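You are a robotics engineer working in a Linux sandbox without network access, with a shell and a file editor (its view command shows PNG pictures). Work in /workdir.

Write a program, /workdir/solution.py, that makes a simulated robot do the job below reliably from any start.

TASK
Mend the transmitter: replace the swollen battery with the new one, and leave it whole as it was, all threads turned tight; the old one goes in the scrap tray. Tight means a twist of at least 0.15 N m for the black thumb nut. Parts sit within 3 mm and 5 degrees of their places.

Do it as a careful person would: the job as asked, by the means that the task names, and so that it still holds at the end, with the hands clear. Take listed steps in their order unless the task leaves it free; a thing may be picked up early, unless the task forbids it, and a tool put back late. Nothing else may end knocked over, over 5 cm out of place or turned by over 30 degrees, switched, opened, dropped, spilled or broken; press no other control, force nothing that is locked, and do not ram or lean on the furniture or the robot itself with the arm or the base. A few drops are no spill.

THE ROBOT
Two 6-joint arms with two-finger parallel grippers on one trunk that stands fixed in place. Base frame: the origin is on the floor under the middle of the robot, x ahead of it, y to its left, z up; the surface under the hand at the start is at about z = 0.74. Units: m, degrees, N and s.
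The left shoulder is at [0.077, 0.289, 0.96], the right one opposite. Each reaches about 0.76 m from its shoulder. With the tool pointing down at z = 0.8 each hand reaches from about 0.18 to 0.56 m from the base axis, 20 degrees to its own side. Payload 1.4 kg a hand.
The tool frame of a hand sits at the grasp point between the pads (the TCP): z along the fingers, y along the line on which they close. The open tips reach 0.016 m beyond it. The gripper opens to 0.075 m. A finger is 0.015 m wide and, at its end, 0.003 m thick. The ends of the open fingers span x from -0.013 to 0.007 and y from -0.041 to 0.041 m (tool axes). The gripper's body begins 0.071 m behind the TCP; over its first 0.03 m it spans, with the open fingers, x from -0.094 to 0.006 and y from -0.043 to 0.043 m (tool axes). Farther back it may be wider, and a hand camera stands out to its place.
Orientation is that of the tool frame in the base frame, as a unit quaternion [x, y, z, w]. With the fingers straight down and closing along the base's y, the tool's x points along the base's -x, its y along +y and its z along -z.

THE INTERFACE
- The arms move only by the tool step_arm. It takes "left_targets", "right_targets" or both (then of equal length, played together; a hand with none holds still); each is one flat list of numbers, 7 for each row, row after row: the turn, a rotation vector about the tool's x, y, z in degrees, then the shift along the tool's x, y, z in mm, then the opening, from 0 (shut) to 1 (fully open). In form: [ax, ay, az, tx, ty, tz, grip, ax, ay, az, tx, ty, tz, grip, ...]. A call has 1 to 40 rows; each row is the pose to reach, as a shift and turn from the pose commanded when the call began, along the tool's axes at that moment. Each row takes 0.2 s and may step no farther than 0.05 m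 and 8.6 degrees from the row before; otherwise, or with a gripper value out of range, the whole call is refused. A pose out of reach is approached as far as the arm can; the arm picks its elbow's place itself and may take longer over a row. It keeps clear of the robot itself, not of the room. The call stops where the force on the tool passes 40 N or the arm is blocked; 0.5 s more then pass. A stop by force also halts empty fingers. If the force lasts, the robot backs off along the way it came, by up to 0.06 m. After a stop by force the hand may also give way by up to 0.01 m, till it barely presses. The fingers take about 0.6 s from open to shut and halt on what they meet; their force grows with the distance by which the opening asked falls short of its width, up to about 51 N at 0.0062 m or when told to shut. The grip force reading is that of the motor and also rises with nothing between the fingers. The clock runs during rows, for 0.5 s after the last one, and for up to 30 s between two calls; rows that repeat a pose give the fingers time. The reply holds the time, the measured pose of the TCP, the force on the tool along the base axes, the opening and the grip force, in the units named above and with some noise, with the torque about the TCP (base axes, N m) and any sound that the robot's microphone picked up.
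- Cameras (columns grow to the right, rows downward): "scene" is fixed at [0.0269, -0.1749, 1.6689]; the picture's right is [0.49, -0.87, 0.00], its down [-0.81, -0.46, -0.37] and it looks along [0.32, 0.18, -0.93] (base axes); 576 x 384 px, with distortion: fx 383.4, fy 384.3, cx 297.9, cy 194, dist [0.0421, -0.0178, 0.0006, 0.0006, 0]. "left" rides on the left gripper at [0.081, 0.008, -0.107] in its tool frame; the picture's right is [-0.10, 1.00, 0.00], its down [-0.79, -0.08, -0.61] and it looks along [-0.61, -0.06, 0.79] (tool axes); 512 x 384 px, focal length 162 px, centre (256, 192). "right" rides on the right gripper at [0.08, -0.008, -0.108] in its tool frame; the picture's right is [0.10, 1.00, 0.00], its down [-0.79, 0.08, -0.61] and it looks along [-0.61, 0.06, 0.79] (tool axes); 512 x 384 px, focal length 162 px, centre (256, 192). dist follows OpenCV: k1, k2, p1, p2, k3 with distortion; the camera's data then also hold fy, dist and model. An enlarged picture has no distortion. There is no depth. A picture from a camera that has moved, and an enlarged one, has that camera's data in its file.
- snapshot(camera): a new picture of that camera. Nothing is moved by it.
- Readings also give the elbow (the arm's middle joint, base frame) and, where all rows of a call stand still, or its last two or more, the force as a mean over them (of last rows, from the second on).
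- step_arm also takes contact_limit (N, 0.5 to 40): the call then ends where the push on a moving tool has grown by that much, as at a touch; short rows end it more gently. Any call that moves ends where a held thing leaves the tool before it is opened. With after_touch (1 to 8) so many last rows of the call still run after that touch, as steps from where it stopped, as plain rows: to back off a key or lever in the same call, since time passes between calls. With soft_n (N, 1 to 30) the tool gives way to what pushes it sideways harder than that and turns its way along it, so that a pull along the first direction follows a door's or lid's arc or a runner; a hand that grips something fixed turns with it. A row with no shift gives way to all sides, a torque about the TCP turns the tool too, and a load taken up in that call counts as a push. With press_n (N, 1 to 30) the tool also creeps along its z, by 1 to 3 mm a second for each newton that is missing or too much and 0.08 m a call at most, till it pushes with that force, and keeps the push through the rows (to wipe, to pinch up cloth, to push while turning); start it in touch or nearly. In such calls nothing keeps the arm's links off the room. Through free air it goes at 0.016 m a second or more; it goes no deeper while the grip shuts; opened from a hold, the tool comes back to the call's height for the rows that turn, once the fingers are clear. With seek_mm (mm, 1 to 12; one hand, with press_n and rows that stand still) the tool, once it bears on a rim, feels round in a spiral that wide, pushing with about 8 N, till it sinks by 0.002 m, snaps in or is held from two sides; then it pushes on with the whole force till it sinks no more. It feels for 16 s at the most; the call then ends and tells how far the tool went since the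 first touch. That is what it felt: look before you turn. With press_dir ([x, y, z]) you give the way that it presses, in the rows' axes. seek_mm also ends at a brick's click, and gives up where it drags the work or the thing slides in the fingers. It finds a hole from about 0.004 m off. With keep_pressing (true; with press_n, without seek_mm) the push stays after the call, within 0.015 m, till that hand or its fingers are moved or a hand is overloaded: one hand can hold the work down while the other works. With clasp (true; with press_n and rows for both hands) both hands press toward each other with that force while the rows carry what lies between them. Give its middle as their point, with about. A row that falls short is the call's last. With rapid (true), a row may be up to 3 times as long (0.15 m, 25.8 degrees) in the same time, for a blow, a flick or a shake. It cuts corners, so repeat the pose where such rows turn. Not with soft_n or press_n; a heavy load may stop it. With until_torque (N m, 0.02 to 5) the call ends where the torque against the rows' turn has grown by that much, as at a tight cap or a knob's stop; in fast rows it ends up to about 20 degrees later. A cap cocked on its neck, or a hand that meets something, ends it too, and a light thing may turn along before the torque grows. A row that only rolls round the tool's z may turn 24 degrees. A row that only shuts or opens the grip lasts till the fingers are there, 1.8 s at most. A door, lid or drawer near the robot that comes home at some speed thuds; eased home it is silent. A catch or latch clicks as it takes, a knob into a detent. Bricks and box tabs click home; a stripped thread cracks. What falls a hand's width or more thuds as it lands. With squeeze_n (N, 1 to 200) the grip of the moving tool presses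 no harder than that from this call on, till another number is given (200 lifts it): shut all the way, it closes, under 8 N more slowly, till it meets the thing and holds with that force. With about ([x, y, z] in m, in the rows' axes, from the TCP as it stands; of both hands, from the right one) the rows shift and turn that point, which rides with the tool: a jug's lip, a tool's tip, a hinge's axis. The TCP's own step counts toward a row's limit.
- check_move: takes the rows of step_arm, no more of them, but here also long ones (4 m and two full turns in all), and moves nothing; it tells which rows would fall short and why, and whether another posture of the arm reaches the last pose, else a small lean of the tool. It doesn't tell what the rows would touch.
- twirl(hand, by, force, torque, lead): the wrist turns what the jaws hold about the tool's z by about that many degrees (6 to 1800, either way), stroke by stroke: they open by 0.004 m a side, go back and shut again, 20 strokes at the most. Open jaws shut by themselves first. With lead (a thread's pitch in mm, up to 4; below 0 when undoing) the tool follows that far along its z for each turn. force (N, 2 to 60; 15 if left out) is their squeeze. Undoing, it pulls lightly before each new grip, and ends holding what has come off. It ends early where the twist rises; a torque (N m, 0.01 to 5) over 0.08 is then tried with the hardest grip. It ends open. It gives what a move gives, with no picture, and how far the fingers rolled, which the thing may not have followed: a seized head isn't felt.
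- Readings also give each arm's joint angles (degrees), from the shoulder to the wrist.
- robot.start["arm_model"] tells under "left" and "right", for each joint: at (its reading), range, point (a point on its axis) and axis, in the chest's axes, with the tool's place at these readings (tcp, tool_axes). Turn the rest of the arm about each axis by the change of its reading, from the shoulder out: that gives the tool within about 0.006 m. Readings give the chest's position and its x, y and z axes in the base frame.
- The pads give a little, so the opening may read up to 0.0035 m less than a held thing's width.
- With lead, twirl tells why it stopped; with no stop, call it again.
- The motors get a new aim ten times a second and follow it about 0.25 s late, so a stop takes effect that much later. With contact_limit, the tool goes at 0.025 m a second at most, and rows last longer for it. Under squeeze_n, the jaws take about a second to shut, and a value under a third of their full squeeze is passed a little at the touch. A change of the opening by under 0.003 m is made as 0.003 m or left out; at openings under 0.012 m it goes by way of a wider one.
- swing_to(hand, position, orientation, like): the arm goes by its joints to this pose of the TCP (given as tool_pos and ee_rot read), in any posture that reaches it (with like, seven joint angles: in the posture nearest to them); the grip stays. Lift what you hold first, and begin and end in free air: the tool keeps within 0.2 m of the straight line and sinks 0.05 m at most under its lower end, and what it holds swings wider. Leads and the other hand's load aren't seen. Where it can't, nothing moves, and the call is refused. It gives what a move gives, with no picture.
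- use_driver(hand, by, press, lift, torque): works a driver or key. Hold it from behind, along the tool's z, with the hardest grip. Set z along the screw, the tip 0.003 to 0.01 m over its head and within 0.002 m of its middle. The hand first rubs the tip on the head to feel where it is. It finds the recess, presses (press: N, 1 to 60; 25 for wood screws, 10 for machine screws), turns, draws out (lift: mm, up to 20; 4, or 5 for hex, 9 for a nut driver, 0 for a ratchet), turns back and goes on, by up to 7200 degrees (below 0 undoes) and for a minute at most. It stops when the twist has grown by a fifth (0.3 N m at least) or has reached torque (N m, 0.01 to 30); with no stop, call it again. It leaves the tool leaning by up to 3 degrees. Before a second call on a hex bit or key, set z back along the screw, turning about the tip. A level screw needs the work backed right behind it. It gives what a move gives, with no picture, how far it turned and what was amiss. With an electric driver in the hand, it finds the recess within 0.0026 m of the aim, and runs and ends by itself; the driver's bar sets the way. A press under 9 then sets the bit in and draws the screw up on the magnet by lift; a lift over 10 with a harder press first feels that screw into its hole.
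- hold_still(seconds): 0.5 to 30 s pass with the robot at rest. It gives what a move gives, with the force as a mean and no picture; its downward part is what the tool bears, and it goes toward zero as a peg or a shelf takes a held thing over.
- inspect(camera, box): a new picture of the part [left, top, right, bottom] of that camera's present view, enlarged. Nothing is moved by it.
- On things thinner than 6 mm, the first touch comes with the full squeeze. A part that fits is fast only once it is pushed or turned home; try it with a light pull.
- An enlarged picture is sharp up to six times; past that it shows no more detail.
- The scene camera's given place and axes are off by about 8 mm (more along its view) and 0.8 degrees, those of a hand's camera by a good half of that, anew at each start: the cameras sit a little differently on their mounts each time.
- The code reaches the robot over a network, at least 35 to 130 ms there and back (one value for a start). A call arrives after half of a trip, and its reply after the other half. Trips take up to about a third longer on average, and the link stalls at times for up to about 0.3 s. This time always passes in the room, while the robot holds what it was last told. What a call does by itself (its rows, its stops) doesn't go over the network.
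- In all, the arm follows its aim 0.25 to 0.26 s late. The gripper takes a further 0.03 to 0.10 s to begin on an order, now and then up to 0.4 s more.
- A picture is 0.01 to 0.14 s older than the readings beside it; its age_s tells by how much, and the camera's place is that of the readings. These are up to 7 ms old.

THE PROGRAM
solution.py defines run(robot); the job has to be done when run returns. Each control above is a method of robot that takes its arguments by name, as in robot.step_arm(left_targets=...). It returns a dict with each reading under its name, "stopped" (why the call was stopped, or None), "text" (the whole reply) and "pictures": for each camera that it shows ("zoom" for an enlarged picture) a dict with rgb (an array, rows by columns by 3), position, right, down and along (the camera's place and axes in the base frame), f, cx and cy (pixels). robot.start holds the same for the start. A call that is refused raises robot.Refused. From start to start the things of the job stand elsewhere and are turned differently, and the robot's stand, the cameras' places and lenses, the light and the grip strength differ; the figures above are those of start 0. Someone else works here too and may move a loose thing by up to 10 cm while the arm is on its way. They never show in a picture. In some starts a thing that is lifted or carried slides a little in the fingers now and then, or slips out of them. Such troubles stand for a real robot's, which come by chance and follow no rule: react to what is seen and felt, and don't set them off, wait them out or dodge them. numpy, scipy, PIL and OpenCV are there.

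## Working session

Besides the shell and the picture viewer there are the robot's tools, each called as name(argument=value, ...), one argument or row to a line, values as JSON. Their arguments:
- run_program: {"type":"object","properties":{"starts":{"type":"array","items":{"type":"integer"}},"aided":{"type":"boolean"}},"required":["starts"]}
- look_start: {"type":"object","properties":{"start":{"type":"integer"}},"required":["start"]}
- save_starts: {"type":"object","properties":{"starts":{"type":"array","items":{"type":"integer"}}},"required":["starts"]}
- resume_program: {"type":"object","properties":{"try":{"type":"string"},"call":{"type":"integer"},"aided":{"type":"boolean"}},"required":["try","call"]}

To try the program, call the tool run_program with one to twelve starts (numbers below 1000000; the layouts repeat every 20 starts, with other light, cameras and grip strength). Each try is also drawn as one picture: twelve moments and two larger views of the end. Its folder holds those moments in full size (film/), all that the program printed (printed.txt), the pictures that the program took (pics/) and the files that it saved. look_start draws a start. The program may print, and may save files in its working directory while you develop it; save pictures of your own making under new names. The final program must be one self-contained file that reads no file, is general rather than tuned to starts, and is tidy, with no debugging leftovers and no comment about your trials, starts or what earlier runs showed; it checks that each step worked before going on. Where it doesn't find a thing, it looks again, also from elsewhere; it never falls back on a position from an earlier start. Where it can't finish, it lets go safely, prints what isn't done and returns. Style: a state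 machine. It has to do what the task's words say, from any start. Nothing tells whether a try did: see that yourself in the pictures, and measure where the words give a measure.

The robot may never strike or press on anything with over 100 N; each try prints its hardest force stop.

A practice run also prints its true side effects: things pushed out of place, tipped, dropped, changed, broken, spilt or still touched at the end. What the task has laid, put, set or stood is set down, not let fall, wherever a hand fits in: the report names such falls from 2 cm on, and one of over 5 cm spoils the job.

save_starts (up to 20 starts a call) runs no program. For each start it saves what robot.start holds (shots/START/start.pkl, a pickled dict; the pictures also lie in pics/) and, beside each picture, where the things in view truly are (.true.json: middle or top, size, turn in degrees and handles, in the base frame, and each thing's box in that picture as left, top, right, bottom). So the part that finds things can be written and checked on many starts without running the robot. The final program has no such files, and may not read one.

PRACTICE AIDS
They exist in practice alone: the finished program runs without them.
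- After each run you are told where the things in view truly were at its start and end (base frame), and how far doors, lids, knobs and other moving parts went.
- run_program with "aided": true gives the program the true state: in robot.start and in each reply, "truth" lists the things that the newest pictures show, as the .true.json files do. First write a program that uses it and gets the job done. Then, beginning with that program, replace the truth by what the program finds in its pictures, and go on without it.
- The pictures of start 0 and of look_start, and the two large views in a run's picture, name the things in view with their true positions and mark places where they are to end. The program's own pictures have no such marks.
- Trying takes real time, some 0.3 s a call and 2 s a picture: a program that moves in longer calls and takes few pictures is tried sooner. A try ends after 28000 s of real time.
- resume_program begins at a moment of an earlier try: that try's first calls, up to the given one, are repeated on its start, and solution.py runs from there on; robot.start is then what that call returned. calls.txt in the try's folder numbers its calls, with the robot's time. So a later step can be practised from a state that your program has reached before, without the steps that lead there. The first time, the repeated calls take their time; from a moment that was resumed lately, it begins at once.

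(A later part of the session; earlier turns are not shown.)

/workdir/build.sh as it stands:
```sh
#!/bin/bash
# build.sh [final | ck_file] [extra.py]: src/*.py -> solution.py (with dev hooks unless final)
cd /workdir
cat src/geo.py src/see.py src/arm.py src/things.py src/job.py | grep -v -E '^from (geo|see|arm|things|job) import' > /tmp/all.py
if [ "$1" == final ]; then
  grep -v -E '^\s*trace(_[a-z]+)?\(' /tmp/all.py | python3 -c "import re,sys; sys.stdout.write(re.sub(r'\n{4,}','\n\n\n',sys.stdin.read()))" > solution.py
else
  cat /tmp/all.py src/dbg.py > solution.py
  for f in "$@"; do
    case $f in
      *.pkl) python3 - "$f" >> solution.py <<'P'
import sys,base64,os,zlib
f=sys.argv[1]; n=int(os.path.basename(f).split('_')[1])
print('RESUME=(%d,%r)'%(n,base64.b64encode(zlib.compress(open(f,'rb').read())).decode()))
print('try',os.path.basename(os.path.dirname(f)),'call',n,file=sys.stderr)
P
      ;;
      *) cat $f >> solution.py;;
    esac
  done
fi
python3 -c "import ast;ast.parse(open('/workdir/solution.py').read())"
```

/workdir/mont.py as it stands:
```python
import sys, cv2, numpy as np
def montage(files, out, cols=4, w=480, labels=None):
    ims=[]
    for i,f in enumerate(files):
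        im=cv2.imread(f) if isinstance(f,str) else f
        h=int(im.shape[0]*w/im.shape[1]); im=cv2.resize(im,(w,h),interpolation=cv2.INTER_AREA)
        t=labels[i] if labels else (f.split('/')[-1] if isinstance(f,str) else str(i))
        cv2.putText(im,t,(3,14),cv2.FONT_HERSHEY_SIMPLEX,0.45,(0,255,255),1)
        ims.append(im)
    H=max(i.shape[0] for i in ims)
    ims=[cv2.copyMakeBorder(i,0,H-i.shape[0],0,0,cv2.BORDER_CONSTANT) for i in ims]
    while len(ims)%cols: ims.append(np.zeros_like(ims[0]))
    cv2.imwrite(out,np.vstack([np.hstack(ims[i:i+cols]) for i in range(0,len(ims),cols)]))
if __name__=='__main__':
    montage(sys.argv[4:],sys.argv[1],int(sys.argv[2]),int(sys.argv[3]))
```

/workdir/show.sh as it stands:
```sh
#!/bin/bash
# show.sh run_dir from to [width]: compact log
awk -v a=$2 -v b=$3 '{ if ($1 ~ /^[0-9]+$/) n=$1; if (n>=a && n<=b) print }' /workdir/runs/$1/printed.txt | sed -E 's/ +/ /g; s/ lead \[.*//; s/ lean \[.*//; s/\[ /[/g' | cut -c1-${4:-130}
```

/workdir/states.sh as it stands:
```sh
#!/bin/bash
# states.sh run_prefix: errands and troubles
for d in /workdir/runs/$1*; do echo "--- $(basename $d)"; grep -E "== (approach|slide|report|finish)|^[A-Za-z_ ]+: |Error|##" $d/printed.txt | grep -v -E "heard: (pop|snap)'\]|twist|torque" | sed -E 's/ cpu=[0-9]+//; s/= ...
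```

run_program(
  starts=[18,8,0,13,1,6,14,19],
  aided=true,
)

```text
start 18: the program ran to its end; ended at 1051 s after 1011 calls; force stops 0; side effects: none; picture: runs/024_start18/film.png
truly, at the start (base frame, m): transmitter housing middle [0.39, 0.302, 0.766], turned -117.0 degrees; screen board middle [0.357, 0.32, 0.774], turned -117.0 degrees; orange key pad middle [0.329, 0.334, 0.776], turned -117.0 degrees; white face plate middle [0.357, 0.32, 0.785], turned -117.0 degrees; new battery middle [0.23, 0.106, 0.749], turned -70.0 degrees; black thumb nut middle [0.35, 0.393, 0.786], turned -117.0 degrees; black thumb nut middle [0.293, 0.283, 0.786], turned -117.0 degrees; blue stick knob middle [0.398, 0.364, 0.79], turned -117.0 degrees; blue stick knob middle [0.345, 0.261, 0.79], turned -117.0 degrees; scrap top [0.285, -0.12, 0.744], turned -90.0 degrees; scrap tray middle [0.285, -0.12, 0.754], turned -90.0 degrees; leaflet middle [0.664, 0.169, 0.873], turned -90.0 degrees
truly, at the end (base frame, m): transmitter housing middle [0.382, 0.306, 0.766], turned -115.0 degrees; screen board middle [0.348, 0.322, 0.774], turned -115.0 degrees; orange key pad middle [0.319, 0.335, 0.776], turned -115.0 degrees; white face plate middle [0.349, 0.322, 0.785], turned -115.0 degrees; black thumb nut middle [0.338, 0.395, 0.786], turned -94.0 degrees; black thumb nut middle [0.286, 0.283, 0.786], turned -164.0 degrees; blue stick knob middle [0.387, 0.368, 0.79], turned -112.0 degrees; blue stick knob middle [0.339, 0.263, 0.79], turned -80.0 degrees; swollen battery middle [0.284, -0.12, 0.753], turned 151.0 degrees; scrap top [0.285, -0.12, 0.744], turned -90.0 degrees; scrap tray middle [0.285, -0.12, 0.754], turned -90.0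 degrees
t1.7] F [-0.3 -0.2  3.2] Mz 0.05 w23.8 lead [-0.78  0.15  0.98 -0.63 -0.62 -0.67]
        truth blue stick knob [387. 368. 790.] yaw -112.0 tilt 0 rel [-58.3  15.8  50. ]
        truth blue stick knob [339. 263. 790.] yaw -80.0 tilt 0 rel [57.1 16.7 50. ]
1007 == release t=1042 cpu=28 stick knob seat
1008     . l t1043 [338.0 263.5 796.6 y99.2 t1.4] F [-1.4  0.2  0.9] Mz -0.02 w37.8 lead [-0.65  0.03  0.94 -0.29  0.01 -0.74]
1009     . l t1044 [340.8 261.1 830.4 y99.5 t1.2] F [-1.8  0.8 -1.1] Mz -0.05 w37.8 lead [-0.54 -1.03  0.17 -0.23  0.02 -0.52]
1009 == plan t=1044 cpu=28 stick knob seat
1009 == finish t=1044 cpu=28 stick knob seat
1010     . l t1045 [340.6 261.0 831.6 y99.8 t1.1] F [-0.1  0.5 -1.2] Mz -0.04 w49.8 lead [-0.55 -0.78  0.18 -0.35  0.05 -0.87]
1011     . l t1051 [267.3 397.2 962.3 y-154.4 t10.8] F [-1.4 -0.1 -1.5] Mz -0.04 w49.8 lead [ 0.02 -0.48 -0.65  0.22  0.07 -0.77]
1011 == report t=1051 cpu=28 stick knob seat
The battery is changed and the transmitter is whole.

start 8: the program ran to its end; ended at 486 s after 355 calls; force stops 0; side effects: rc battery is still touched; picture: runs/024_start8/film.png
truly, at the start (base frame, m): transmitter housing middle [0.453, 0.177, 0.766], turned -84.0 degrees; screen board middle [0.416, 0.173, 0.774], turned -84.0 degrees; orange key pad middle [0.384, 0.17, 0.776], turned -84.0 degrees; white face plate middle [0.416, 0.173, 0.785], turned -84.0 degrees; new battery middle [0.454, -0.202, 0.749], turned 85.0 degrees; black thumb nut middle [0.37, 0.23, 0.786], turned -84.0 degrees; black thumb nut middle [0.383, 0.107, 0.786], turned -84.0 degrees; blue stick knob middle [0.426, 0.232, 0.79], turned -84.0 degrees; blue stick knob middle [0.438, 0.117, 0.79], turned -84.0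 degrees; scrap top [0.37, -0.061, 0.744], turned -73.0 degrees; scrap tray middle [0.37, -0.061, 0.754], turned -73.0 degrees; leaflet middle [0.721, 0.185, 0.873], turned -94.0 degrees
truly, at the end (base frame, m): transmitter housing middle [0.449, 0.178, 0.766], turned -85.0 degrees; screen board middle [0.281, 0.184, 0.748], turned 177.0 degrees; orange key pad middle [0.283, 0.216, 0.75], turned 177.0 degrees; white face plate middle [0.415, 0.379, 0.752], turned -2.0 degrees; new battery middle [0.406, 0.175, 0.773], turned -85.0 degrees; blue stick knob middle [0.298, 0.278, 0.749], turned -93.0 degrees; swollen battery middle [0.374, -0.061, 0.753], turned -47.0 degrees; scrap top [0.372, -0.064, 0.744], turned -73.0 degrees; scrap tray middle [0.372, -0.064, 0.754], turned -73.0 degrees; leaflet middle [0.721, 0.185, 0.873], turned -94.0 degrees
-0.02 w35.5 lead [-0.21  0.75  0.15 -0.25 -0.29  0.17]
 350    fit new battery q=0.59 d [ 0.1  0.1 -0.2] [-0.  -0.4  0. ] at [409.4 173.3 788.7 y-81.6 t0.6] lean [ 1.9 -6.3  0. ] lift 1.0
 351    fit new battery q=0.55 d [ 0.2 -0.1  0.1] [-0.5 -0.6 -0. ] at [409.2 173.2 789.0 y-81.6 t0.9] lean [ 1.9 -6.3  0. ] lift 1.0
 352    fit transmitter q=0.99 d [2.6 6.8 1.6] [ 5.9 -0.9 -0.1] at [416.8 172.7 741.6 y-82.0 t5.9] lean [ 1.9 -6.3  0. ] lift 1.0
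 352 == insert t=484 cpu=14 new battery seat
 353     . l t486 [410.3 173.1 784.2 y-172.8 t1.8] F [ 3.2 -0.3 -1.3] Mz 0.0 w35.5 lead [-0.23 -0.97  0.3  -0.37  0.13  0.5 ]
 354    fit new battery q=0.59 d [ 0.1 -0.  -0.1] [-0.2 -0.4 -0. ] at [409.8 172.9 762.4 y-82.0 t0.3] lean [-0.1 -0.8  0.1] lift -0.2
 355    fit new battery q=0.52 d [ 0.2 -0.1 -0. ] [-0.3 -0.5 -0.1] at [409.7 172.8 762.4 y-82.1 t0.5] lean [-0.1 -0.8  0.1] lift -0.2
insert: the new battery is not made out in the fingers
 355 == recover t=486 cpu=14 new battery seat
STOPPED

start 0: the program ran to its end; ended at 838 s after 708 calls; force stops 0; side effects: rc nut is still touched; picture: runs/024_start0/film.png
truly, at the start (base frame, m): transmitter housing middle [0.392, 0.073, 0.766], turned -52.0 degrees; screen board middle [0.362, 0.05, 0.774], turned -52.0 degrees; orange key pad middle [0.337, 0.03, 0.776], turned -52.0 degrees; white face plate middle [0.362, 0.05, 0.785], turned -52.0 degrees; new battery middle [0.463, -0.201, 0.749], turned 60.0 degrees; black thumb nut middle [0.293, 0.074, 0.786], turned -52.0 degrees; black thumb nut middle [0.369, -0.024, 0.786], turned -52.0 degrees; blue stick knob middle [0.339, 0.105, 0.79], turned -52.0 degrees; blue stick knob middle [0.411, 0.014, 0.79], turned -52.0 degrees; scrap top [0.285, -0.22, 0.744], turned -90.0 degrees; scrap tray middle [0.285, -0.22, 0.754], turned -90.0 degrees; leaflet middle [0.682, 0.009, 0.873], turned -95.0 degrees
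truly, at the end (base frame, m): transmitter housing middle [0.388, 0.07, 0.766], turned -52.0 degrees; screen board middle [0.357, 0.047, 0.774], turned -52.0 degrees; orange key pad middle [0.332, 0.028, 0.776], turned -52.0 degrees; white face plate middle [0.358, 0.047, 0.785], turned -53.0 degrees; black thumb nut middle [0.288, 0.072, 0.786], turned 0.0 degrees; black thumb nut middle [0.258, 0.129, 0.796], turned -69.0 degrees; blue stick knob middle [0.48, 0.346, 0.749], turned 3.0 degrees; swollen battery middle [0.285, -0.222, 0.753], turned -14.0 degrees; scrap top [0.292, -0.222, 0.744], turned -90.0 degrees; scrap tray middle [0.292, -0.222, 0.754], turned -90.0 degrees; leaflet middle [0.682, 0.009, 0.873], turned -95.0 degrees
-2.6 -1.3] [0.  0.2 0. ] at [364.4 56.3 738.7 y-54.9 t0.2] lean [ 0.5 -3.9 -0. ] lift 1.6
 704 align [-50.6 65.6 15.4 y-0.1 t3.9] miss [-51.6  65.4] h [2.4]
 705     . l t834 [333.2 120.8 808.0 y40.2 t6.7] F [ 0.6 -0.9  0.5] Mz -0.01 w20.7 lead [-0.04 -0.72  0.39 -0.23  0.64 -1.37]
 706     . l t835 [332.1 120.9 808.1 y40.2 t6.6] F [-1.3  1.7 -1. ] Mz 0.0 w20.7 lead [ 0.15 -0.16 -0.33 -0.14  0.19 -1.59]
 707    fit track q=0.98 d [ 0.6 -5.4 -1.6] [ 0.1  0.2 -0.3] at [360.4 52.5 738.4 y-55.2 t0.2] lean [ 0.4 -4.  -0. ] lift 2.9
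 707 align [-134.0 56.1 14.6 y0.0 t6.6] miss [-134.9   55.9] h [1.6]
 708  ## step_arm ["left hand out of reach, approached as far as the arm can: row 13 (row 13: the arm would meet the robot's body; short by 0.003 m and 0.0 degrees)"]
 708     . l t838 [265.3 137.9 807.8 y41.1 t9.5] F [ 4.  -0.6 -0.3] Mz 0.04 w20.7 lead [-13.76  -5.59  10.84   0.45  -0.3   12.14]
insert: the left arm was stopped: out of reach
 708 == recover t=838 cpu=22 thumb nut seat
STOPPED

start 13: the program ran to its end; ended at 771 s after 674 calls; force stops 0; side effects: none; picture: runs/024_start13/film.png
truly, at the start (base frame, m): transmitter housing middle [0.368, 0.163, 0.766], turned -96.0 degrees; screen board middle [0.33, 0.167, 0.774], turned -96.0 degrees; orange key pad middle [0.299, 0.171, 0.776], turned -96.0 degrees; white face plate middle [0.33, 0.167, 0.785], turned -96.0 degrees; new battery middle [0.48, -0.013, 0.749], turned -156.0 degrees; black thumb nut middle [0.297, 0.233, 0.786], turned -96.0 degrees; black thumb nut middle [0.284, 0.11, 0.786], turned -96.0 degrees; blue stick knob middle [0.352, 0.223, 0.79], turned -96.0 degrees; blue stick knob middle [0.34, 0.108, 0.79], turned -96.0 degrees; scrap top [0.268, -0.049, 0.744], turned -91.0 degrees; scrap tray middle [0.268, -0.049, 0.754], turned -91.0 degrees; leaflet middle [0.688, -0.045, 0.873], turned -82.0 degrees
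truly, at the end (base frame, m): transmitter housing middle [0.365, 0.164, 0.766], turned -96.0 degrees; screen board middle [0.327, 0.168, 0.774], turned -96.0 degrees; orange key pad middle [0.295, 0.172, 0.776], turned -96.0 degrees; white face plate middle [0.327, 0.169, 0.785], turned -95.0 degrees; black thumb nut middle [0.294, 0.234, 0.786], turned 173.0 degrees; black thumb nut middle [0.513, 0.194, 0.747], turned 2.0 degrees; blue stick knob middle [0.52, 0.249, 0.749], turned -96.0 degrees; blue stick knob middle [0.337, 0.505, 0.749], turned -34.0 degrees; swollen battery middle [0.268, -0.046, 0.753], turned -154.0 degrees; scrap top [0.271, -0.048, 0.744], turned -91.0 degrees; scrap tray middle [0.271, -0.048, 0.754], turned -91.0 degrees
 234.2 800.9 y-108.9 t0.4] F [-0.5  2.   3.6] Mz -0.07 w21.1 lead [-0.22  1.24 -0.37 -0.34  0.29 -1.22]
 669 twist 0.00
 670     . l t769 [295.8 235.1 801.0 y-116.6 t0.5] F [-0.9  1.1  4.3] Mz 0.27 w20.6 lead [-0.49  1.65 -0.86 -0.01  0.4  -2.74]
 670 twist 0.26
 671     . l t770 [295.1 235.2 799.6 y-117.1 t0.4] F [-1.3 -0.5 -0.6] Mz 0.01 w37.7 lead [-0.23  0.51 -0.75 -0.01  0.3  -0.88]
 672     . l t771 [299.1 234.7 820.8 y-116.2 t1.2] F [-0.6  0.1 -1.9] Mz -0.02 w37.7 lead [-0.17 -0.38 -0.88  0.51  0.03 -0.78]
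 673    fit transmitter q=1.00 d [ 1.6 -0.7  1.5] [0.  0.1 0. ] at [333.5 170.2 741.5 y-90.6 t0.1] lean [ 4.6 -3.2  0. ] lift 0.2
 674    fit thumb nut q=1.00 d [1.5 0.1 2.3] [-0.1 -0.   3. ] at [294.1 230.9 781.3 y-87.6 t0.1] lean [ 4.5 -3.2  0. ] lift -1.4
 674 nut height [1.5 0.1 2.3 y0.0 t0.1]
        truth black thumb nut [294. 234. 786.] yaw 173.0 tilt 0 rel [-62.2 -40.4  46. ]
tighten: the nut is not down on the plate
 674 == recover t=771 cpu=21 thumb nut seat
STOPPED

start 1: the program ran to its end; ended at 1142 s after 1098 calls; force stops 0; side effects: none; picture: runs/024_start1/film.png
truly, at the start (base frame, m): transmitter housing middle [0.367, 0.253, 0.766], turned -129.0 degrees; screen board middle [0.338, 0.276, 0.774], turned -129.0 degrees; orange key pad middle [0.313, 0.296, 0.776], turned -129.0 degrees; white face plate middle [0.338, 0.276, 0.785], turned -129.0 degrees; new battery middle [0.474, -0.048, 0.749], turned 171.0 degrees; black thumb nut middle [0.346, 0.35, 0.786], turned -129.0 degrees; black thumb nut middle [0.268, 0.253, 0.786], turned -129.0 degrees; blue stick knob middle [0.387, 0.311, 0.79], turned -129.0 degrees; blue stick knob middle [0.314, 0.221, 0.79], turned -129.0 degrees; scrap top [0.335, -0.22, 0.744], turned -90.0 degrees; scrap tray middle [0.335, -0.22, 0.754], turned -90.0 degrees
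truly, at the end (base frame, m): transmitter housing middle [0.361, 0.26, 0.766], turned -126.0 degrees; screen board middle [0.33, 0.282, 0.774], turned -126.0 degrees; orange key pad middle [0.305, 0.301, 0.776], turned -126.0 degrees; white face plate middle [0.331, 0.282, 0.785], turned -126.0 degrees; black thumb nut middle [0.335, 0.356, 0.786], turned -111.0 degrees; black thumb nut middle [0.261, 0.256, 0.786], turned 151.0 degrees; blue stick knob middle [0.378, 0.319, 0.79], turned -150.0 degrees; blue stick knob middle [0.309, 0.226, 0.79], turned -125.0 degrees; swollen battery middle [0.341, -0.235, 0.753], turned -150.0 degrees; scrap top [0.335, -0.22, 0.744], turned -90.0 degrees; scrap tray middle [0.335, -0.22, 0.754], turned -90.0 degrees
6 t0.6] F [-1.4 -1.2  1.3] Mz 0.0 w23.6 lead [-0.35  0.82 -0.21  0.18  0.74 -1.03]
        truth blue stick knob [378. 319. 790.] yaw -150.0 tilt 0 rel [-57.7  16.6  50. ]
        truth blue stick knob [309. 226. 790.] yaw -125.0 tilt 0 rel [58.1 15.4 50. ]
1094 == release t=1134 cpu=34 stick knob seat
1095     . l t1136 [307.4 224.7 795.1 y-94.6 t0.8] F [ 0.2 -1.1  0.7] Mz 0.0 w37.6 lead [-0.39  0.54 -0.15  0.18  0.33 -1.01]
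1096     . l t1137 [309.7 223.8 826.5 y-94.7 t0.3] F [-0.8  0.5 -0.9] Mz -0.04 w37.6 lead [-0.25 -0.31 -1.14  0.87  0.27 -1.12]
1096 == plan t=1137 cpu=34 stick knob seat
1096 == finish t=1137 cpu=34 stick knob seat
1097     . l t1138 [311.5 223.7 828.2 y-94.7 t0.2] F [ 0.7 -0.4 -1.7] Mz 0.0 w49.6 lead [-0.28 -0.29 -0.67  0.36  0.28 -1.05]
1098     . l t1142 [265.5 398.5 962.7 y-155.1 t10.6] F [ 0.5 -0.4 -1.9] Mz 0.03 w49.6 lead [-0.35  0.56 -1.58  0.52 -0.49 -1.09]
1098 == report t=1142 cpu=34 stick knob seat
The battery is changed and the transmitter is whole.

start 6: the program ran to its end; ended at 1086 s after 929 calls; force stops 0; side effects: rc nut on the floor; picture: runs/024_start6/film.png
truly, at the start (base frame, m): transmitter housing middle [0.53, 0.115, 0.766], turned -121.0 degrees; screen board middle [0.498, 0.134, 0.774], turned -121.0 degrees; orange key pad middle [0.471, 0.15, 0.776], turned -121.0 degrees; white face plate middle [0.498, 0.134, 0.785], turned -121.0 degrees; new battery middle [0.557, -0.089, 0.749], turned -59.0 degrees; black thumb nut middle [0.495, 0.208, 0.786], turned -121.0 degrees; black thumb nut middle [0.432, 0.101, 0.786], turned -121.0 degrees; blue stick knob middle [0.542, 0.176, 0.79], turned -121.0 degrees; blue stick knob middle [0.482, 0.076, 0.79], turned -121.0 degrees; scrap top [0.435, -0.22, 0.744], turned -90.0 degrees; scrap tray middle [0.435, -0.22, 0.754], turned -90.0 degrees
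truly, at the end (base frame, m): transmitter housing middle [0.441, 0.152, 0.766], turned -104.0 degrees; screen board middle [0.405, 0.161, 0.774], turned -104.0 degrees; orange key pad middle [0.374, 0.168, 0.776], turned -104.0 degrees; white face plate middle [0.404, 0.161, 0.785], turned -104.0 degrees; black thumb nut middle [0.978, -0.035, 0.007], turned 30.0 degrees; blue stick knob middle [0.338, 0.447, 0.749], turned -54.0 degrees; swollen battery middle [0.431, -0.222, 0.753], turned -151.0 degrees; scrap top [0.435, -0.22, 0.744], turned -90.0 degrees; scrap tray middle [0.435, -0.22, 0.754], turned -90.0 degrees
0 89.8 797.0 y-113.4 t3.0] F [-0.7  1.5  4.7] Mz 0.02 w37.6 lead [-0.14  0.44  0.88 -1.83  0.29 -0.92]
 925  ## step_arm ['heard: thud, thud, thud, thud']
 925     . l t1085 [314.2 89.9 822.5 y-113.2 t2.8] F [-0.1  1.  -0.1] Mz 0.04 w37.6 lead [ 0.13 -1.1  -0.12  0.74  0.26 -1.67]
 926    fit transmitter q=0.96 d [-0.9 -0.   0.8] [ 0.  -0.2 -0. ] at [408.0 150.4 740.8 y-110.3 t0.2] lean [-0.6 -1.9 -0.1] lift 2.1
 927    fit thumb nut q=0.03 d [ 0.  0. -0.] [-0.  0.  0.] at [349.1 106.5 783.8 y-110.3 t0.0] lean [-0.4 -1.8 -0.1] lift 0.9
 927 review None
        truth black thumb nut [380. 230. 786.] yaw -56.0 tilt 0 rel [-60.9 -40.6  46. ]
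 928    fit thumb nut q=0.20 d [11.2 -8.1  0. ] [-0. -0. -3.] at [306.9 96.5 780.0 y-173.3 t1.2] lean [-0.4 -1.8 -0.1] lift 0.9
 929    fit thumb nut q=0.13 d [-28.5   5.2  -0. ] [0. 0. 0.] at [348.3 90.2 779.1 y-170.3 t1.2] lean [-0.4 -1.8 -0.1] lift 0.9
release: the thumb nut is not where it was
 929 == recover t=1085 cpu=28 thumb nut seat
STOPPED

start 14: the program ran to its end; ended at 971 s after 827 calls; force stops 0; side effects: none; picture: runs/024_start14/film.png
truly, at the start (base frame, m): transmitter housing middle [0.512, 0.282, 0.766], turned -137.0 degrees; screen board middle [0.486, 0.31, 0.774], turned -137.0 degrees; orange key pad middle [0.465, 0.333, 0.776], turned -137.0 degrees; white face plate middle [0.486, 0.31, 0.785], turned -137.0 degrees; new battery middle [0.651, 0.025, 0.749], turned 104.0 degrees; black thumb nut middle [0.504, 0.381, 0.786], turned -137.0 degrees; black thumb nut middle [0.414, 0.296, 0.786], turned -137.0 degrees; blue stick knob middle [0.54, 0.338, 0.79], turned -137.0 degrees; blue stick knob middle [0.455, 0.258, 0.79], turned -137.0 degrees; scrap top [0.447, -0.002, 0.744], turned 110.0 degrees; scrap tray middle [0.447, -0.002, 0.754], turned 110.0 degrees
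truly, at the end (base frame, m): transmitter housing middle [0.507, 0.288, 0.766], turned -134.0 degrees; screen board middle [0.481, 0.313, 0.774], turned -133.0 degrees; orange key pad middle [0.457, 0.335, 0.776], turned -133.0 degrees; white face plate middle [0.48, 0.314, 0.785], turned -133.0 degrees; black thumb nut middle [0.494, 0.386, 0.786], turned -64.0 degrees; black thumb nut middle [0.353, 0.227, 0.747], turned -100.0 degrees; blue stick knob middle [0.338, 0.343, 0.749], turned -145.0 degrees; blue stick knob middle [0.441, 0.105, 0.749], turned -145.0 degrees; swollen battery middle [0.441, -0.005, 0.753], turned 124.0 degrees; scrap top [0.447, -0.002, 0.744], turned 110.0 degrees; scrap tray middle [0.447, -0.002, 0.754], turned 110.0 degrees
.   -1.83]
 822    fit track q=0.90 d [ 0.9  1.7 -0. ] [ 0.  0. -0.] at [475.9 307.3 740.0 y-137.5 t0.0] lean [-1.8 -1.5 -0. ] lift 1.4
 822 sunk [-1.1 -30.3 0.1 y0.0 t2.0]
        truth black thumb nut [494. 386. 786.] yaw -64.0 tilt 0 rel [-61.5 -39.9  46. ]
        truth black thumb nut [387. 318. 786.] yaw -99.0 tilt 0 rel [ 61.8 -69.7  46. ]
 823 == release t=968 cpu=24 thumb nut seat
 824     . l t970 [379.7 320.0 795.7 y-134.6 t2.3] F [-0.7  0.3  0.5] Mz -0.02 w38.4 lead [ 0.24  0.48  0.88 -1.   -0.51 -1.63]
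 825     . l t971 [380.5 321.5 823.0 y-134.8 t2.2] F [ 0.5 -0.1 -0.2] Mz 0.02 w38.6 lead [ 0.32 -0.93 -0.21  0.42 -0.16 -1.79]
 826    fit thumb nut q=0.26 d [ 4.  -5.3 -0.1] [-0. -0. -0.] at [381.3 324.2 778.9 y162.4 t2.0] lean [-1.8 -1.5 -0. ] lift 1.5
 827    fit thumb nut q=0.22 d [  0.1 -12.5  -0. ] [0. 0. 0.] at [387.2 329.8 778.7 y162.4 t2.0] lean [-1.8 -1.5 -0. ] lift 1.5
release: the thumb nut is not where it was
 827 == recover t=971 cpu=24 thumb nut seat
STOPPED

start 19: the program ran to its end; ended at 1490 s after 1578 calls; force stops 0; side effects: none; picture: runs/024_start19/film.png
truly, at the start (base frame, m): transmitter housing middle [0.539, 0.083, 0.766], turned -28.0 degrees; screen board middle [0.522, 0.05, 0.774], turned -28.0 degrees; orange key pad middle [0.507, 0.022, 0.776], turned -28.0 degrees; white face plate middle [0.522, 0.05, 0.785], turned -28.0 degrees; new battery middle [0.51, -0.129, 0.749], turned -68.0 degrees; black thumb nut middle [0.448, 0.044, 0.786], turned -28.0 degrees; black thumb nut middle [0.558, -0.014, 0.786], turned -28.0 degrees; blue stick knob middle [0.478, 0.092, 0.79], turned -28.0 degrees; blue stick knob middle [0.581, 0.037, 0.79], turned -28.0 degrees; scrap top [0.435, -0.27, 0.744], turned -90.0 degrees; scrap tray middle [0.435, -0.27, 0.754], turned -90.0 degrees
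truly, at the end (base frame, m): transmitter housing middle [0.542, 0.084, 0.766], turned -29.0 degrees; screen board middle [0.524, 0.05, 0.774], turned -29.0 degrees; orange key pad middle [0.509, 0.022, 0.776], turned -29.0 degrees; white face plate middle [0.524, 0.05, 0.785], turned -29.0 degrees; black thumb nut middle [0.451, 0.046, 0.786], turned 52.0 degrees; black thumb nut middle [0.559, -0.014, 0.786], turned -8.0 degrees; blue stick knob middle [0.481, 0.093, 0.79], turned -47.0 degrees; blue stick knob middle [0.583, 0.037, 0.79], turned -46.0 degrees; swollen battery middle [0.436, -0.273, 0.753], turned -121.0 degrees; scrap top [0.435, -0.27, 0.744], turned -90.0 degrees; scrap tray middle [0.435, -0.27, 0.754], turned -90.0 degrees
.0] F [-4.8  4.3 -3.2] Mz -0.08 w13.7 lead [-0.95 -0.19 -2.28 -2.76 -0.29 -0.24]
1573    fit transmitter q=0.98 d [-0.6  1.7  0.4] [ 0.1 -0.1  0.1] at [524.4 47.0 743.1 y-28.5 t1.1] lean [-0.6 -0.6  0. ] lift 1.4
1574     . l t1483 [517.4 44.1 799.5 y151.3 t20.2] F [-0.2  1.3 -0.6] Mz 0.0 w30.6 lead [-0.74 -0.06 -1.57  0.38 -0.13 -0.61]
1575     . l t1484 [499.7 51.9 841.8 y151.4 t19.8] F [ 2.5 -1.6 -0.7] Mz -0.01 w30.6 lead [-0.52 -0.27 -0.54  1.22 -0.22 -1.  ]
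1576    fit transmitter q=0.98 d [-1.4  0.6 -0.8] [ 0.   0.6 -0. ] at [522.4 48.5 739.2 y-28.5 t0.6] lean [-0.8  0.5  0. ] lift -1.6
1576 == finish t=1484 cpu=46 stick knob seat
1577     . l t1486 [499.8 52.7 842.2 y151.4 t20.3] F [ 0.7  0.8 -0.5] Mz 0.01 w42.5 lead [-0.64 -0.26 -0.6   1.22 -0.1  -0.92]
1578     . l t1490 [254.8 397.0 960.3 y-155.0 t10.1] F [-0.2 -1.1 -0.9] Mz 0.01 w42.5 lead [-0.91  1.97 -1.89  0.79 -0.06 -0.8 ]
1578 == report t=1490 cpu=46 stick knob seat
The battery is changed and the transmitter is whole.
```

```bash
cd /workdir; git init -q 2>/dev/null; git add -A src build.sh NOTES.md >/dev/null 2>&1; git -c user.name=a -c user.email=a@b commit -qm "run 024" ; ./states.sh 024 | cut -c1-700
```

```text
--- 024_start0
 25 t=35 knob table; 48 t=61 knob table; 72 t=96 nut table; 142 t=206 nut table; 214 t=324 plate table; 234 t=351 board table; 255 t=376 swollen tray; 281 t=407 new table; 300 t=433 new seat; 350 t=476 board seat; 405 t=520 plate seat; 464 t=567 nut seat; 532 t=615 nut seat; 636 t=755 nut seat;
   insert: the left arm cannot reach [ 475. -113. 826.]
 675 t=802 nut seat;
    708 ## step_arm ["left hand out of reach, approached as far as the arm can: row 13 (row 13: the arm would mee

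   insert: the left arm was stopped: out of reach

--- 024_start1
 26 t=37 knob table; 47 t=59 knob table; 72 t=84 nut table; 158 t=215 nut table; 239 t=346 plate table; 255 t=372 board table; 275 t=398 swollen tray;
   carry: the swollen cannot be brought to the tray in this grasp
 299 t=430 swollen tray; 318 t=453 new seat; 365 t=490 board seat; 405 t=525 plate seat; 457 t=568 plate seat; 503 t=602 nut seat; 548 t=633 nut seat; 632 t=757 nut seat; 715 t=818 nut seat; 825 t=968 knob seat; 973 t=1058 knob seat;
   1096 == finish t=1137 knob seat

   1098 == report t=1142 knob seat

--- 024_start13
 25 t=36 knob table; 50 t=62 knob table; 72 t=87 nut table; 149 t=207 nut table; 225 t=329 plate table; 243 t=353 board table; 262 t=376 swollen tray; 288 t=404 new seat;
    338 ## step_arm ["left hand out of reach, approached as far as the arm can: row 2 (row 2: the arm would meet 

    341 ## step_arm ["left hand out of reach, approached as far as the arm can: row 1 (row 1: the arm would meet 

    344 ## step_arm ["left hand out of reach, approached as far as the arm can: row 1 (row 1: the arm would meet 
 350 t=448 new seat; 368 t=467 board seat; 416 t=504 plate seat; 482 t=558 nut seat; 546 t=605 nut seat;
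   tighten: the nut is not down on the plate
 645 t=740 nut seat;
   tighten: the nut is not down on the plate

--- 024_start14
 26 t=38 knob table; 50 t=66 knob table; 76 t=94 nut table; 162 t=229 nut table; 236 t=355 plate table; 253 t=379 board table; 274 t=402 swollen tray; 297 t=428 new table; 300 t=443 new table; 317 t=465 new seat; 371 t=520 board seat; 460 t=579 plate seat; 509 t=620 nut seat; 570 t=665 nut seat; 683 t=828 nut seat;
   insert: the transmitter is not where it was
 744 t=899 nut seat;
   release: the nut is not where it was

--- 024_start18
 26 t=35 knob table; 47 t=59 knob table; 68 t=79 nut table; 155 t=211 nut table; 231 t=334 plate table; 251 t=362 board table; 271 t=388 swollen tray; 296 t=417 new seat; 356 t=461 board seat; 400 t=501 plate seat; 456 t=544 nut seat; 578 t=619 nut seat; 666 t=746 nut seat; 790 t=827 nut seat; 866 t=940 knob seat; 923 t=992 knob seat;
   1009 == finish t=1044 knob seat

   1011 == report t=1051 knob seat

--- 024_start19

    29 == slide t=37 None
 45 t=56 knob table; 70 t=86 knob table; 93 t=110 nut table; 165 t=222 nut table; 260 t=367 plate table; 279 t=392 board table; 297 t=417 swollen tray; 327 t=459 new table; 346 t=482 new seat; 391 t=522 board seat; 439 t=565 plate seat; 491 t=606 nut seat; 573 t=658 nut seat;
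   tighten: the nut is not down on the plate
 706 t=833 nut seat; 729 t=856 nut seat; 782 t=894 nut seat; 927 t=1092 knob seat;1180 t=1228 knob seat;
   1557 == slide t=1460 knob seat

   1576 == finish t=1484 knob seat

   1578 == report t=1490 knob seat

--- 024_start6

    28 == slide t=38 None
 41 t=56 knob table; 63 t=78 knob table; 86 t=108 nut table; 170 t=242 nut table; 252 t=375 plate table; 269 t=400 board table; 290 t=426 swollen table; 316 t=456 swollen tray; 335 t=482 new table; 353 t=506 new seat;
    365 ## step_arm ['stopped in row 5 (left hand): the held thing left the tool; the commanded pose is now the m

   carry: the new has left the fingers
 369 t=532 new table; 390 t=563 new seat; 441 t=610 board seat; 499 t=654 plate seat; 546 t=693 nut seat; 597 t=735 nut seat; 677 t=860 nut seat; 762 t=939 nut seat; 847 t=1015 nut seat;
    925 ## step_arm ['heard: thud, thud, thud, thud']

   release: the nut is not where it was

--- 024_start8
 27 t=36 knob table; 49 t=59 knob table; 76 t=91 nut table; 151 t=204 nut table; 230 t=324 plate table; 249 t=350 board table; 268 t=374 swollen tray; 290 t=399 new table; 308 t=426 new seat; 313 t=438 new seat;
   insert: the new is not made out in the fingers
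 338 t=469 new seat;
   insert: the new is not made out in the fingers
bash: git: command not found
```

View /workdir/runs/024_start18/film.png

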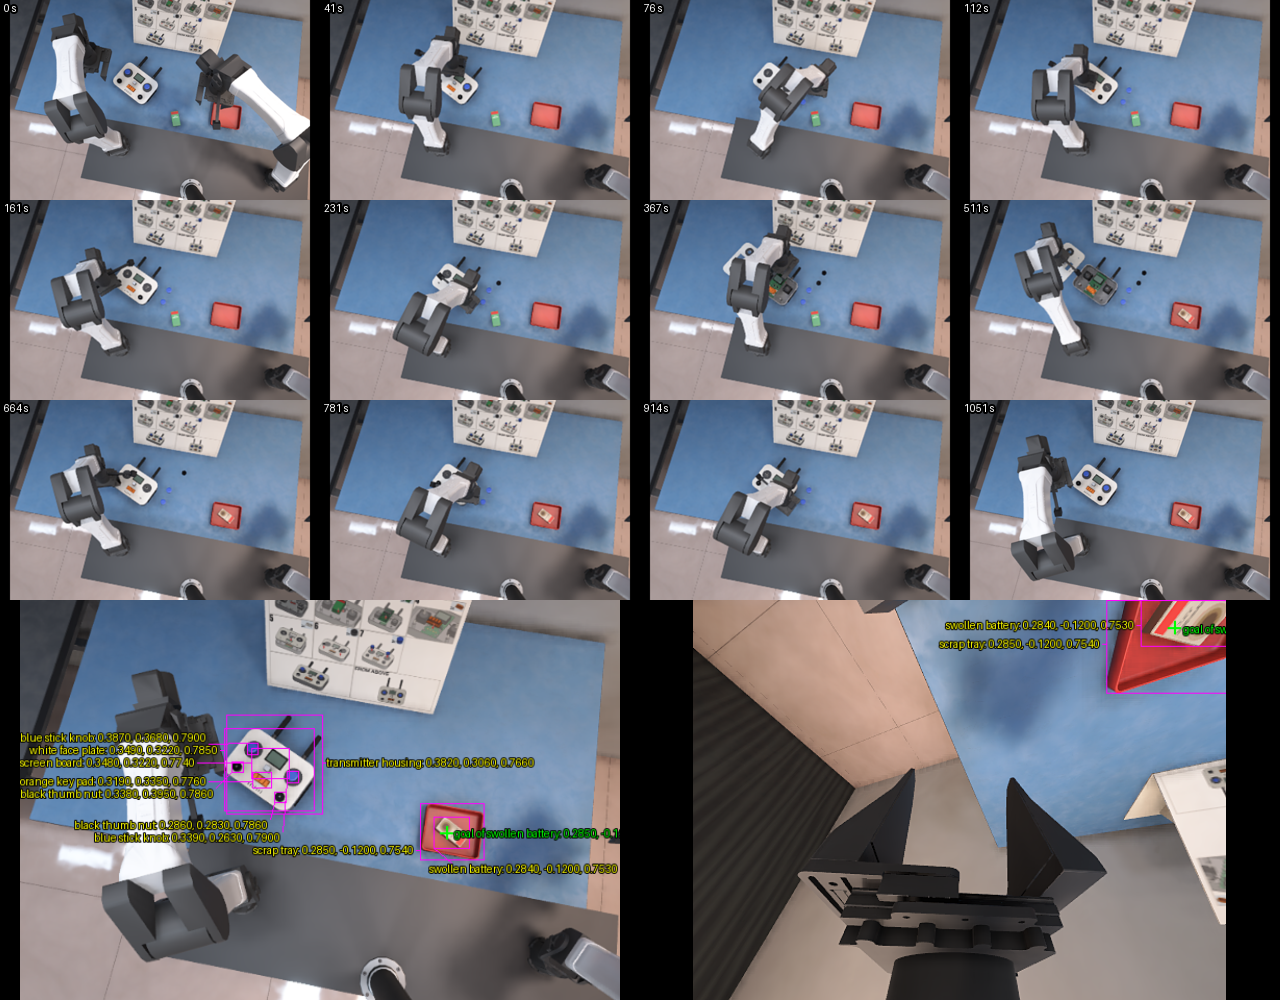

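```bash
cd /workdir && mkdir -p bak && cp -r src bak/src_024 && ./show.sh 024_start0 636 676 150
```

```text
 636 fit thumb nut q=1.00 d [0. 0. 0.9] [-0. 0. -0.] at [288.2 77.9 779.9 y-55.3 t0.0]
 636 nut height [0.0 0.0 0.9 y0.0 t0.0]
 truth black thumb nut [288. 72. 786.] yaw 0.0 tilt 0 rel [-63.1 -40.1 46. ]
 636 == plan t=755 cpu=20 thumb nut seat
 636 plan thumb nut seat 15.09 left [-0.0 -0.0 16.0 y-150.0 t0.0] seat
 636 == approach t=755 cpu=20 thumb nut seat
 637 . l t760 [347.5 421.8 797.3 y-148.1 t0.6] F [0.7 0.5 0.4] Mz 0.01 w37.8
 638 fit thumb nut q=0.98 d [-2.4 6.4 0.9] [0. 0. 0.] at [354.8 427.3 744.4 y0.1 t0.7]
 638 == pick t=760 cpu=20 thumb nut seat
 639 . l t761 [348.2 428.1 776.5 y-148.6 t0.5] F [-1.5 -0.4 0.8] Mz 0.03 w37.8
 640 fit thumb nut q=0.97 d [-0.4 0. 0.2] [-0. -0. 0.] at [354.4 427.4 744.5 y0.1 t0.7]
 641 . l t762 [345.0 427.7 774.4 y-148.8 t0.7] F [0.8 0.8 0.3] Mz 0.0 w37.8
 642 . l t763 [348.8 428.6 777.0 y-149.1 t0.5] F [-1.8 -0.2 -0.7] Mz -0.01 w37.8
 643 . l t764 [349.5 428.2 776.8 y-149.2 t0.4] F [-1.2 0.4 -0.4] Mz 0.01 w37.8
 644 . l t766 [352.4 427.0 776.8 y-149.8 t0.4] F [-1.3 -0.3 0.2] Mz 0.0 w37.8
 645 . l t767 [358.9 427.8 764.5 y-150.0 t0.8] F [-3. -1.4 0.7] Mz -0.01 w37.8
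 646 . l t768 [355.5 429.4 764.4 y-149.4 t0.2] F [-2.6 -0.5 0.7] Mz 0.0 w37.8
 647 . l t769 [356.5 428.0 764.4 y-149.8 t0.3] F [0.6 0.6 0.7] Mz -0.02 w37.8
 648 . l t770 [355.3 427.3 764.5 y-149.8 t0.1] F [-2.3 -0.8 0.6] Mz 0.04 w37.8
 649 . l t771 [352.8 425.1 759.4 y-150.0 t0.2] F [1.3 1.5 4.3] Mz -0.01 w37.8
 650 . l t772 [352.5 425.0 759.2 y-150.0 t0.2] F [2.7 2.1 7.6] Mz -0.03 w37.8
 651 . l t773 [351.1 426.6 759.0 y-150.2 t0.7] F [0.1 -0.4 4.8] Mz -0.02 w21.1
 652 fit thumb nut q=0.96 d [3. 1.6 0. ] [-0. 0. 0.] at [354.1 428.4 743.1 y-0.2 t0.7]
 652 == lift t=773 cpu=20 thumb nut seat
 653 . l t775 [352.4 427.1 784.2 y-150.2 t1.3] F [-1.4 0.4 -1.4] Mz -0.03 w20.7
 654 fit thumb nut q=1.00 d [-0. 0.1 -0. ] [-0. -0. 0.] at [355.6 429.1 768.3 y-0.2 t1.3]
 654 == carry t=775 cpu=20 thumb nut seat
 655 . l t784 [361.4 -30.0 840.0 y34.9 t0.5] F [1.9 -0.2 -0.1] Mz 0.02 w20.7
 656 . l t784 [361.3 -29.9 839.8 y34.8 t0.5] F [1.3 -0.2 0.6] Mz 0.03 w20.7
 657 fit thumb nut q=1.00 d [-0.3 -0. -0.4] [0. -0. 0.] at [358.8 -32.0 823.4 y-175.2 t0.5]
 658 fit transmitter q=0.99 d [3.8 15.3 2. ] [1. -0.3 -0. ] at [371.1 55.3 742.0 y-55.3 t1.1]
 658 == insert t=784 cpu=20 thumb nut seat
 659 . l t786 [367.4 -57.1 822.8 y35.3 t3.1] F [-1.2 2.4 1.1] Mz -0.03 w20.7
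 660 fit thumb nut q=1.00 d [-0. 0. -0.1] [-0. 0. 0.] at [364.8 -59.9 806.4 y-174.7 t3.0]
 661 fit track q=0.95 d [1.5 0.9 -0.4] [-0. -0. -0.] at [371.0 54.0 739.6 y-55.3 t0.0]
 661 align [28.2 -30.0 27.7 y0.1 t3.0] miss [23.1 -30.1] h [14.7]
 662 . l t788 [397.1 -88.1 820.8 y35.6 t5.5] F [-1.8 3.3 -0.4] Mz 0.05 w20.7
 663 . l t789 [398.1 -92.2 823.8 y35.7 t6.3] F [-4.3 4.6 -1.4] Mz 0.01 w20.7
 664 fit track q=0.95 d [0.4 3.4 -0.4] [0. -0. 0.2] at [374.0 55.7 739.6 y-55.1 t0.0]
 664 align [75.0 -28.6 29.0 y0.1 t6.2] miss [70. -28.8] h [16.]
insert: the left arm cannot reach [475. -113. 826.]
 664 == recover t=789 cpu=20 thumb nut seat
 665 . l t791 [400.4 -96.0 848.7 y35.8 t6.7] F [0.6 -1.4 -0.1] Mz 0.0 w20.7
 665 == carry t=791 cpu=20 thumb nut table
 666 . l t795 [301.3 216.8 792.6 y60.7 t0.5] F [-0.5 -0.8 0.5] Mz 0.02 w20.7
 667 fit thumb nut q=1.00 d [-0. -0.1 -0.1] [0. 0. 0.] at [300.0 214.0 776.0 y-149.3 t0.4]
 667 == set_down t=795 cpu=21 thumb nut table
 668 . l t796 [300.2 217.5 764.9 y60.3 t0.3] F [0.7 -0.2 1.5] Mz 0.01 w20.7
 669 . l t797 [299.6 217.7 760.1 y60.3 t0.1] F [-1. 0. 1.1] Mz 0.03 w20.7
 670 . l t798 [300.8 217.1 756.7 y60.4 t0.3] F [0. -0.8 0.7] Mz -0.02 w20.7
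 671 . l t799 [300.6 217.0 755.6 y60.4 t0.3] F [-1.4 -0.3 5.3] Mz 0.03 w20.7
 672 . l t800 [300.7 217.1 755.6 y60.4 t0.3] F [-1.9 0. 9.4] Mz -0.01 w20.7
 672 ground -1.11
 672 == release t=800 cpu=21 thumb nut table
 673 . l t801 [299.3 214.8 754.6 y60.3 t0.3] F [1.2 0.6 0.6] Mz -0.04 w37.8
 674 . l t802 [302.0 208.9 782.6 y60.1 t1.1] F [0.1 0.1 -1.6] Mz -0.02 w37.8
 675 fit thumb nut q=0.85 d [-0.2 0.4 0.3] [-0. 0. -0.] at [299.7 214.1 739.2 y-149.6 t0.3]
 675 == plan t=802 cpu=21 thumb nut table
 675 plan thumb nut seat 15.48 left [-0.0 -0.0 16.0 y-150.0 t0.0] seat
 675 == approach t=802 cpu=21 thumb nut seat
 676 . l t804 [300.7 207.5 795.7 y60.4 t0.7] F [1. -1.4 1.5] Mz 0.0 w37.8
```

```bash
cd /workdir && ./show.sh 024_start8 308 340 150 | grep -v truth; cd runs/024_start8; python3 ../../mont.py ../../m.png 3 500 fit_0350* fit_0354* fit_0355* fit_0351* fit_034[0-9]*newb* | head -1
```

```text
 308 fit new battery q=0.99 d [0.1 -0.2 0.9] [-0.7 -0.3 -0. ] at [259.6 40.8 742.3 y179.9 t0.8]
 308 == plan t=426 cpu=11 new battery table
 308 plan new battery seat 12.55 left [-0.0 -0.0 21.0 y-90.0 t0.0] seat
 308 == approach t=426 cpu=11 new battery seat
 309 . r t432 [269.4 -397.0 961.2 y155.2 t10.3] F [1. 0.2 0.5] Mz 0.01 w52.2
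 310 . l t438 [260.1 38.7 805.6 y89.7 t0.2] F [-0.1 -0.4 1.1] Mz 0.01 w51.7
 311 fit new battery q=0.37 d [27.4 50.6 -17.9] [-3.9 -1.4 4.5] at [232.3 -10.4 722.1 y-175.6 t4.1]
 313 fit new battery q=0.88 d [-0.7 -10.5 1.3] [-1. -1.2 -175.3] at [237.4 -11.0 741.3 y-175.3 t1.0]
 313 == plan t=438 cpu=12 new battery seat
 313 plan new battery seat 14.97 left [-0.0 -0.0 21.0 y-90.0 t0.0] seat
 313 == approach t=438 cpu=12 new battery seat
 314 . l t441 [238.4 -11.8 806.3 y94.9 t0.1] F [0.6 0. 0.5] Mz -0.03 w51.7
 315 fit new battery q=0.62 d [3.5 2.3 0.8] [-7.6 -0.8 -0.9] at [234.8 -12.7 740.8 y-176.2 t7.7]
 315 == pick t=441 cpu=12 new battery seat
 316 . l t443 [235.1 -18.0 784.5 y93.7 t7.4] F [0.1 0.7 0.6] Mz -0.01 w51.7
 317 fit new battery q=0.75 d [0.9 -3. 0.5] [1.5 0.6 0.1] at [233.6 -9.8 741.6 y-176.2 t6.1]
 318 . l t444 [233.1 -15.1 782.7 y93.9 t0.2] F [0.5 -2. -0.4] Mz 0.01 w51.7
 319 . l t446 [234.4 -13.8 760.9 y93.9 t0.2] F [0.1 -0.4 0.1] Mz 0.0 w51.7
 320 . l t447 [234.1 -12.9 759.8 y93.8 t0.1] F [0.5 0.2 1.5] Mz 0.03 w35.5
 320 == lift t=447 cpu=12 new battery seat
 321 . l t448 [235.3 -14.1 773.6 y93.9 t0.1] F [-0.8 -0.5 -2.9] Mz -0.03 w35.5
 322 fit new battery q=0.62 d [0.8 -1.3 -0.9] [-0.2 -1.7 -0.7] at [234.4 -14.3 752.8 y-176.9 t1.7]
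 322 == carry t=448 cpu=12 new battery seat
 323 . l t454 [409.0 174.5 807.2 y-170.9 t1.8] F [-0.5 0.4 -0.7] Mz -0.03 w35.5
 324 fit new battery q=0.61 d [0.1 -0. -0. ] [0. -0.5 -0.1] at [409.2 174.2 786.4 y-81.8 t0.3]
 325 fit transmitter q=1.00 d [3.7 5. -1.4] [4.4 -3.4 0. ] at [415.5 171.0 738.6 y-82.0 t5.6]
 325 == insert t=454 cpu=13 new battery seat
 326 . l t456 [409.7 174.3 782.1 y-170.9 t2.4] F [2.9 -0.9 -0.2] Mz 0.01 w35.5
 327 fit new battery q=0.58 d [-0.4 -0. -0.1] [-0.3 1.5 0. ] at [409.7 174.5 761.3 y-81.8 t1.9]
 328 fit new battery q=0.53 d [-0.4 -0.1 -0.1] [-0.6 1.5 -0.1] at [409.7 174.5 761.3 y-81.9 t2.0]
insert: the new battery is not made out in the fingers
 328 == recover t=456 cpu=13 new battery seat
 329 . l t458 [409.2 174.8 843.9 y-171.0 t2.4] F [-0.7 -0.5 -2. ] Mz 0.04 w35.5
 329 == carry t=458 cpu=13 new battery table
 330 . l t463 [298.8 499.0 794.2 y-119.5 t2.2] F [1.2 0.4 0.8] Mz 0.01 w35.5
 331 fit new battery q=0.60 d [0. -0.1 0.3] [-0.2 -0.2 -0.1] at [299.0 498.9 773.8 y-30.4 t0.3]
 332 fit new battery q=0.61 d [-1.6 -0.2 0.3] [-0.5 3.9 1.6] at [297.5 499.7 773.8 y-28.8 t4.1]
 332 == set_down t=463 cpu=13 new battery table
 333 . l t465 [298.7 500.5 766.4 y-120.7 t1.7] F [0.2 -0.5 -0.2] Mz 0.0 w35.5
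 334 . l t466 [297.7 499.5 763.3 y-120.7 t1.5] F [1.2 0.1 3.7] Mz -0.02 w35.5
 335 . l t466 [297.5 499.6 763.0 y-120.7 t1.5] F [0. 0.8 4.7] Mz -0.01 w35.5
 335 ground 2.55
 335 == release t=466 cpu=13 new battery table
 336 . l t468 [296.9 500.0 763.2 y-120.6 t1.5] F [0.7 -0.1 0.3] Mz 0.03 w51.5
 337 . l t469 [296.3 501.1 794.3 y-120.7 t2.0] F [-1.1 -1.4 -1.2] Mz 0.03 w51.5
 338 fit new battery q=0.99 d [0.8 -5.6 -1.9] [-0.4 -0.6 -0.3] at [295.4 494.6 740.7 y-30.3 t0.3]
 338 == plan t=469 cpu=13 new battery table
 338 plan new battery seat 12.54 left [-0.0 -0.0 21.0 y-90.0 t0.0] seat
 338 == approach t=469 cpu=13 new battery seat
 339 . l t471 [294.5 495.1 803.6 y-120.2 t0.2] F [1. 0.1 0.7] Mz -0.01 w51.5
 340 fit new battery q=0.65 d [0.4 2.5 -0.9] [-7.4 0.7 -0.1] at [297.0 496.8 739.1 y-30.5 t7.4]
 340 == pick t=471 cpu=14 new battery seat
```

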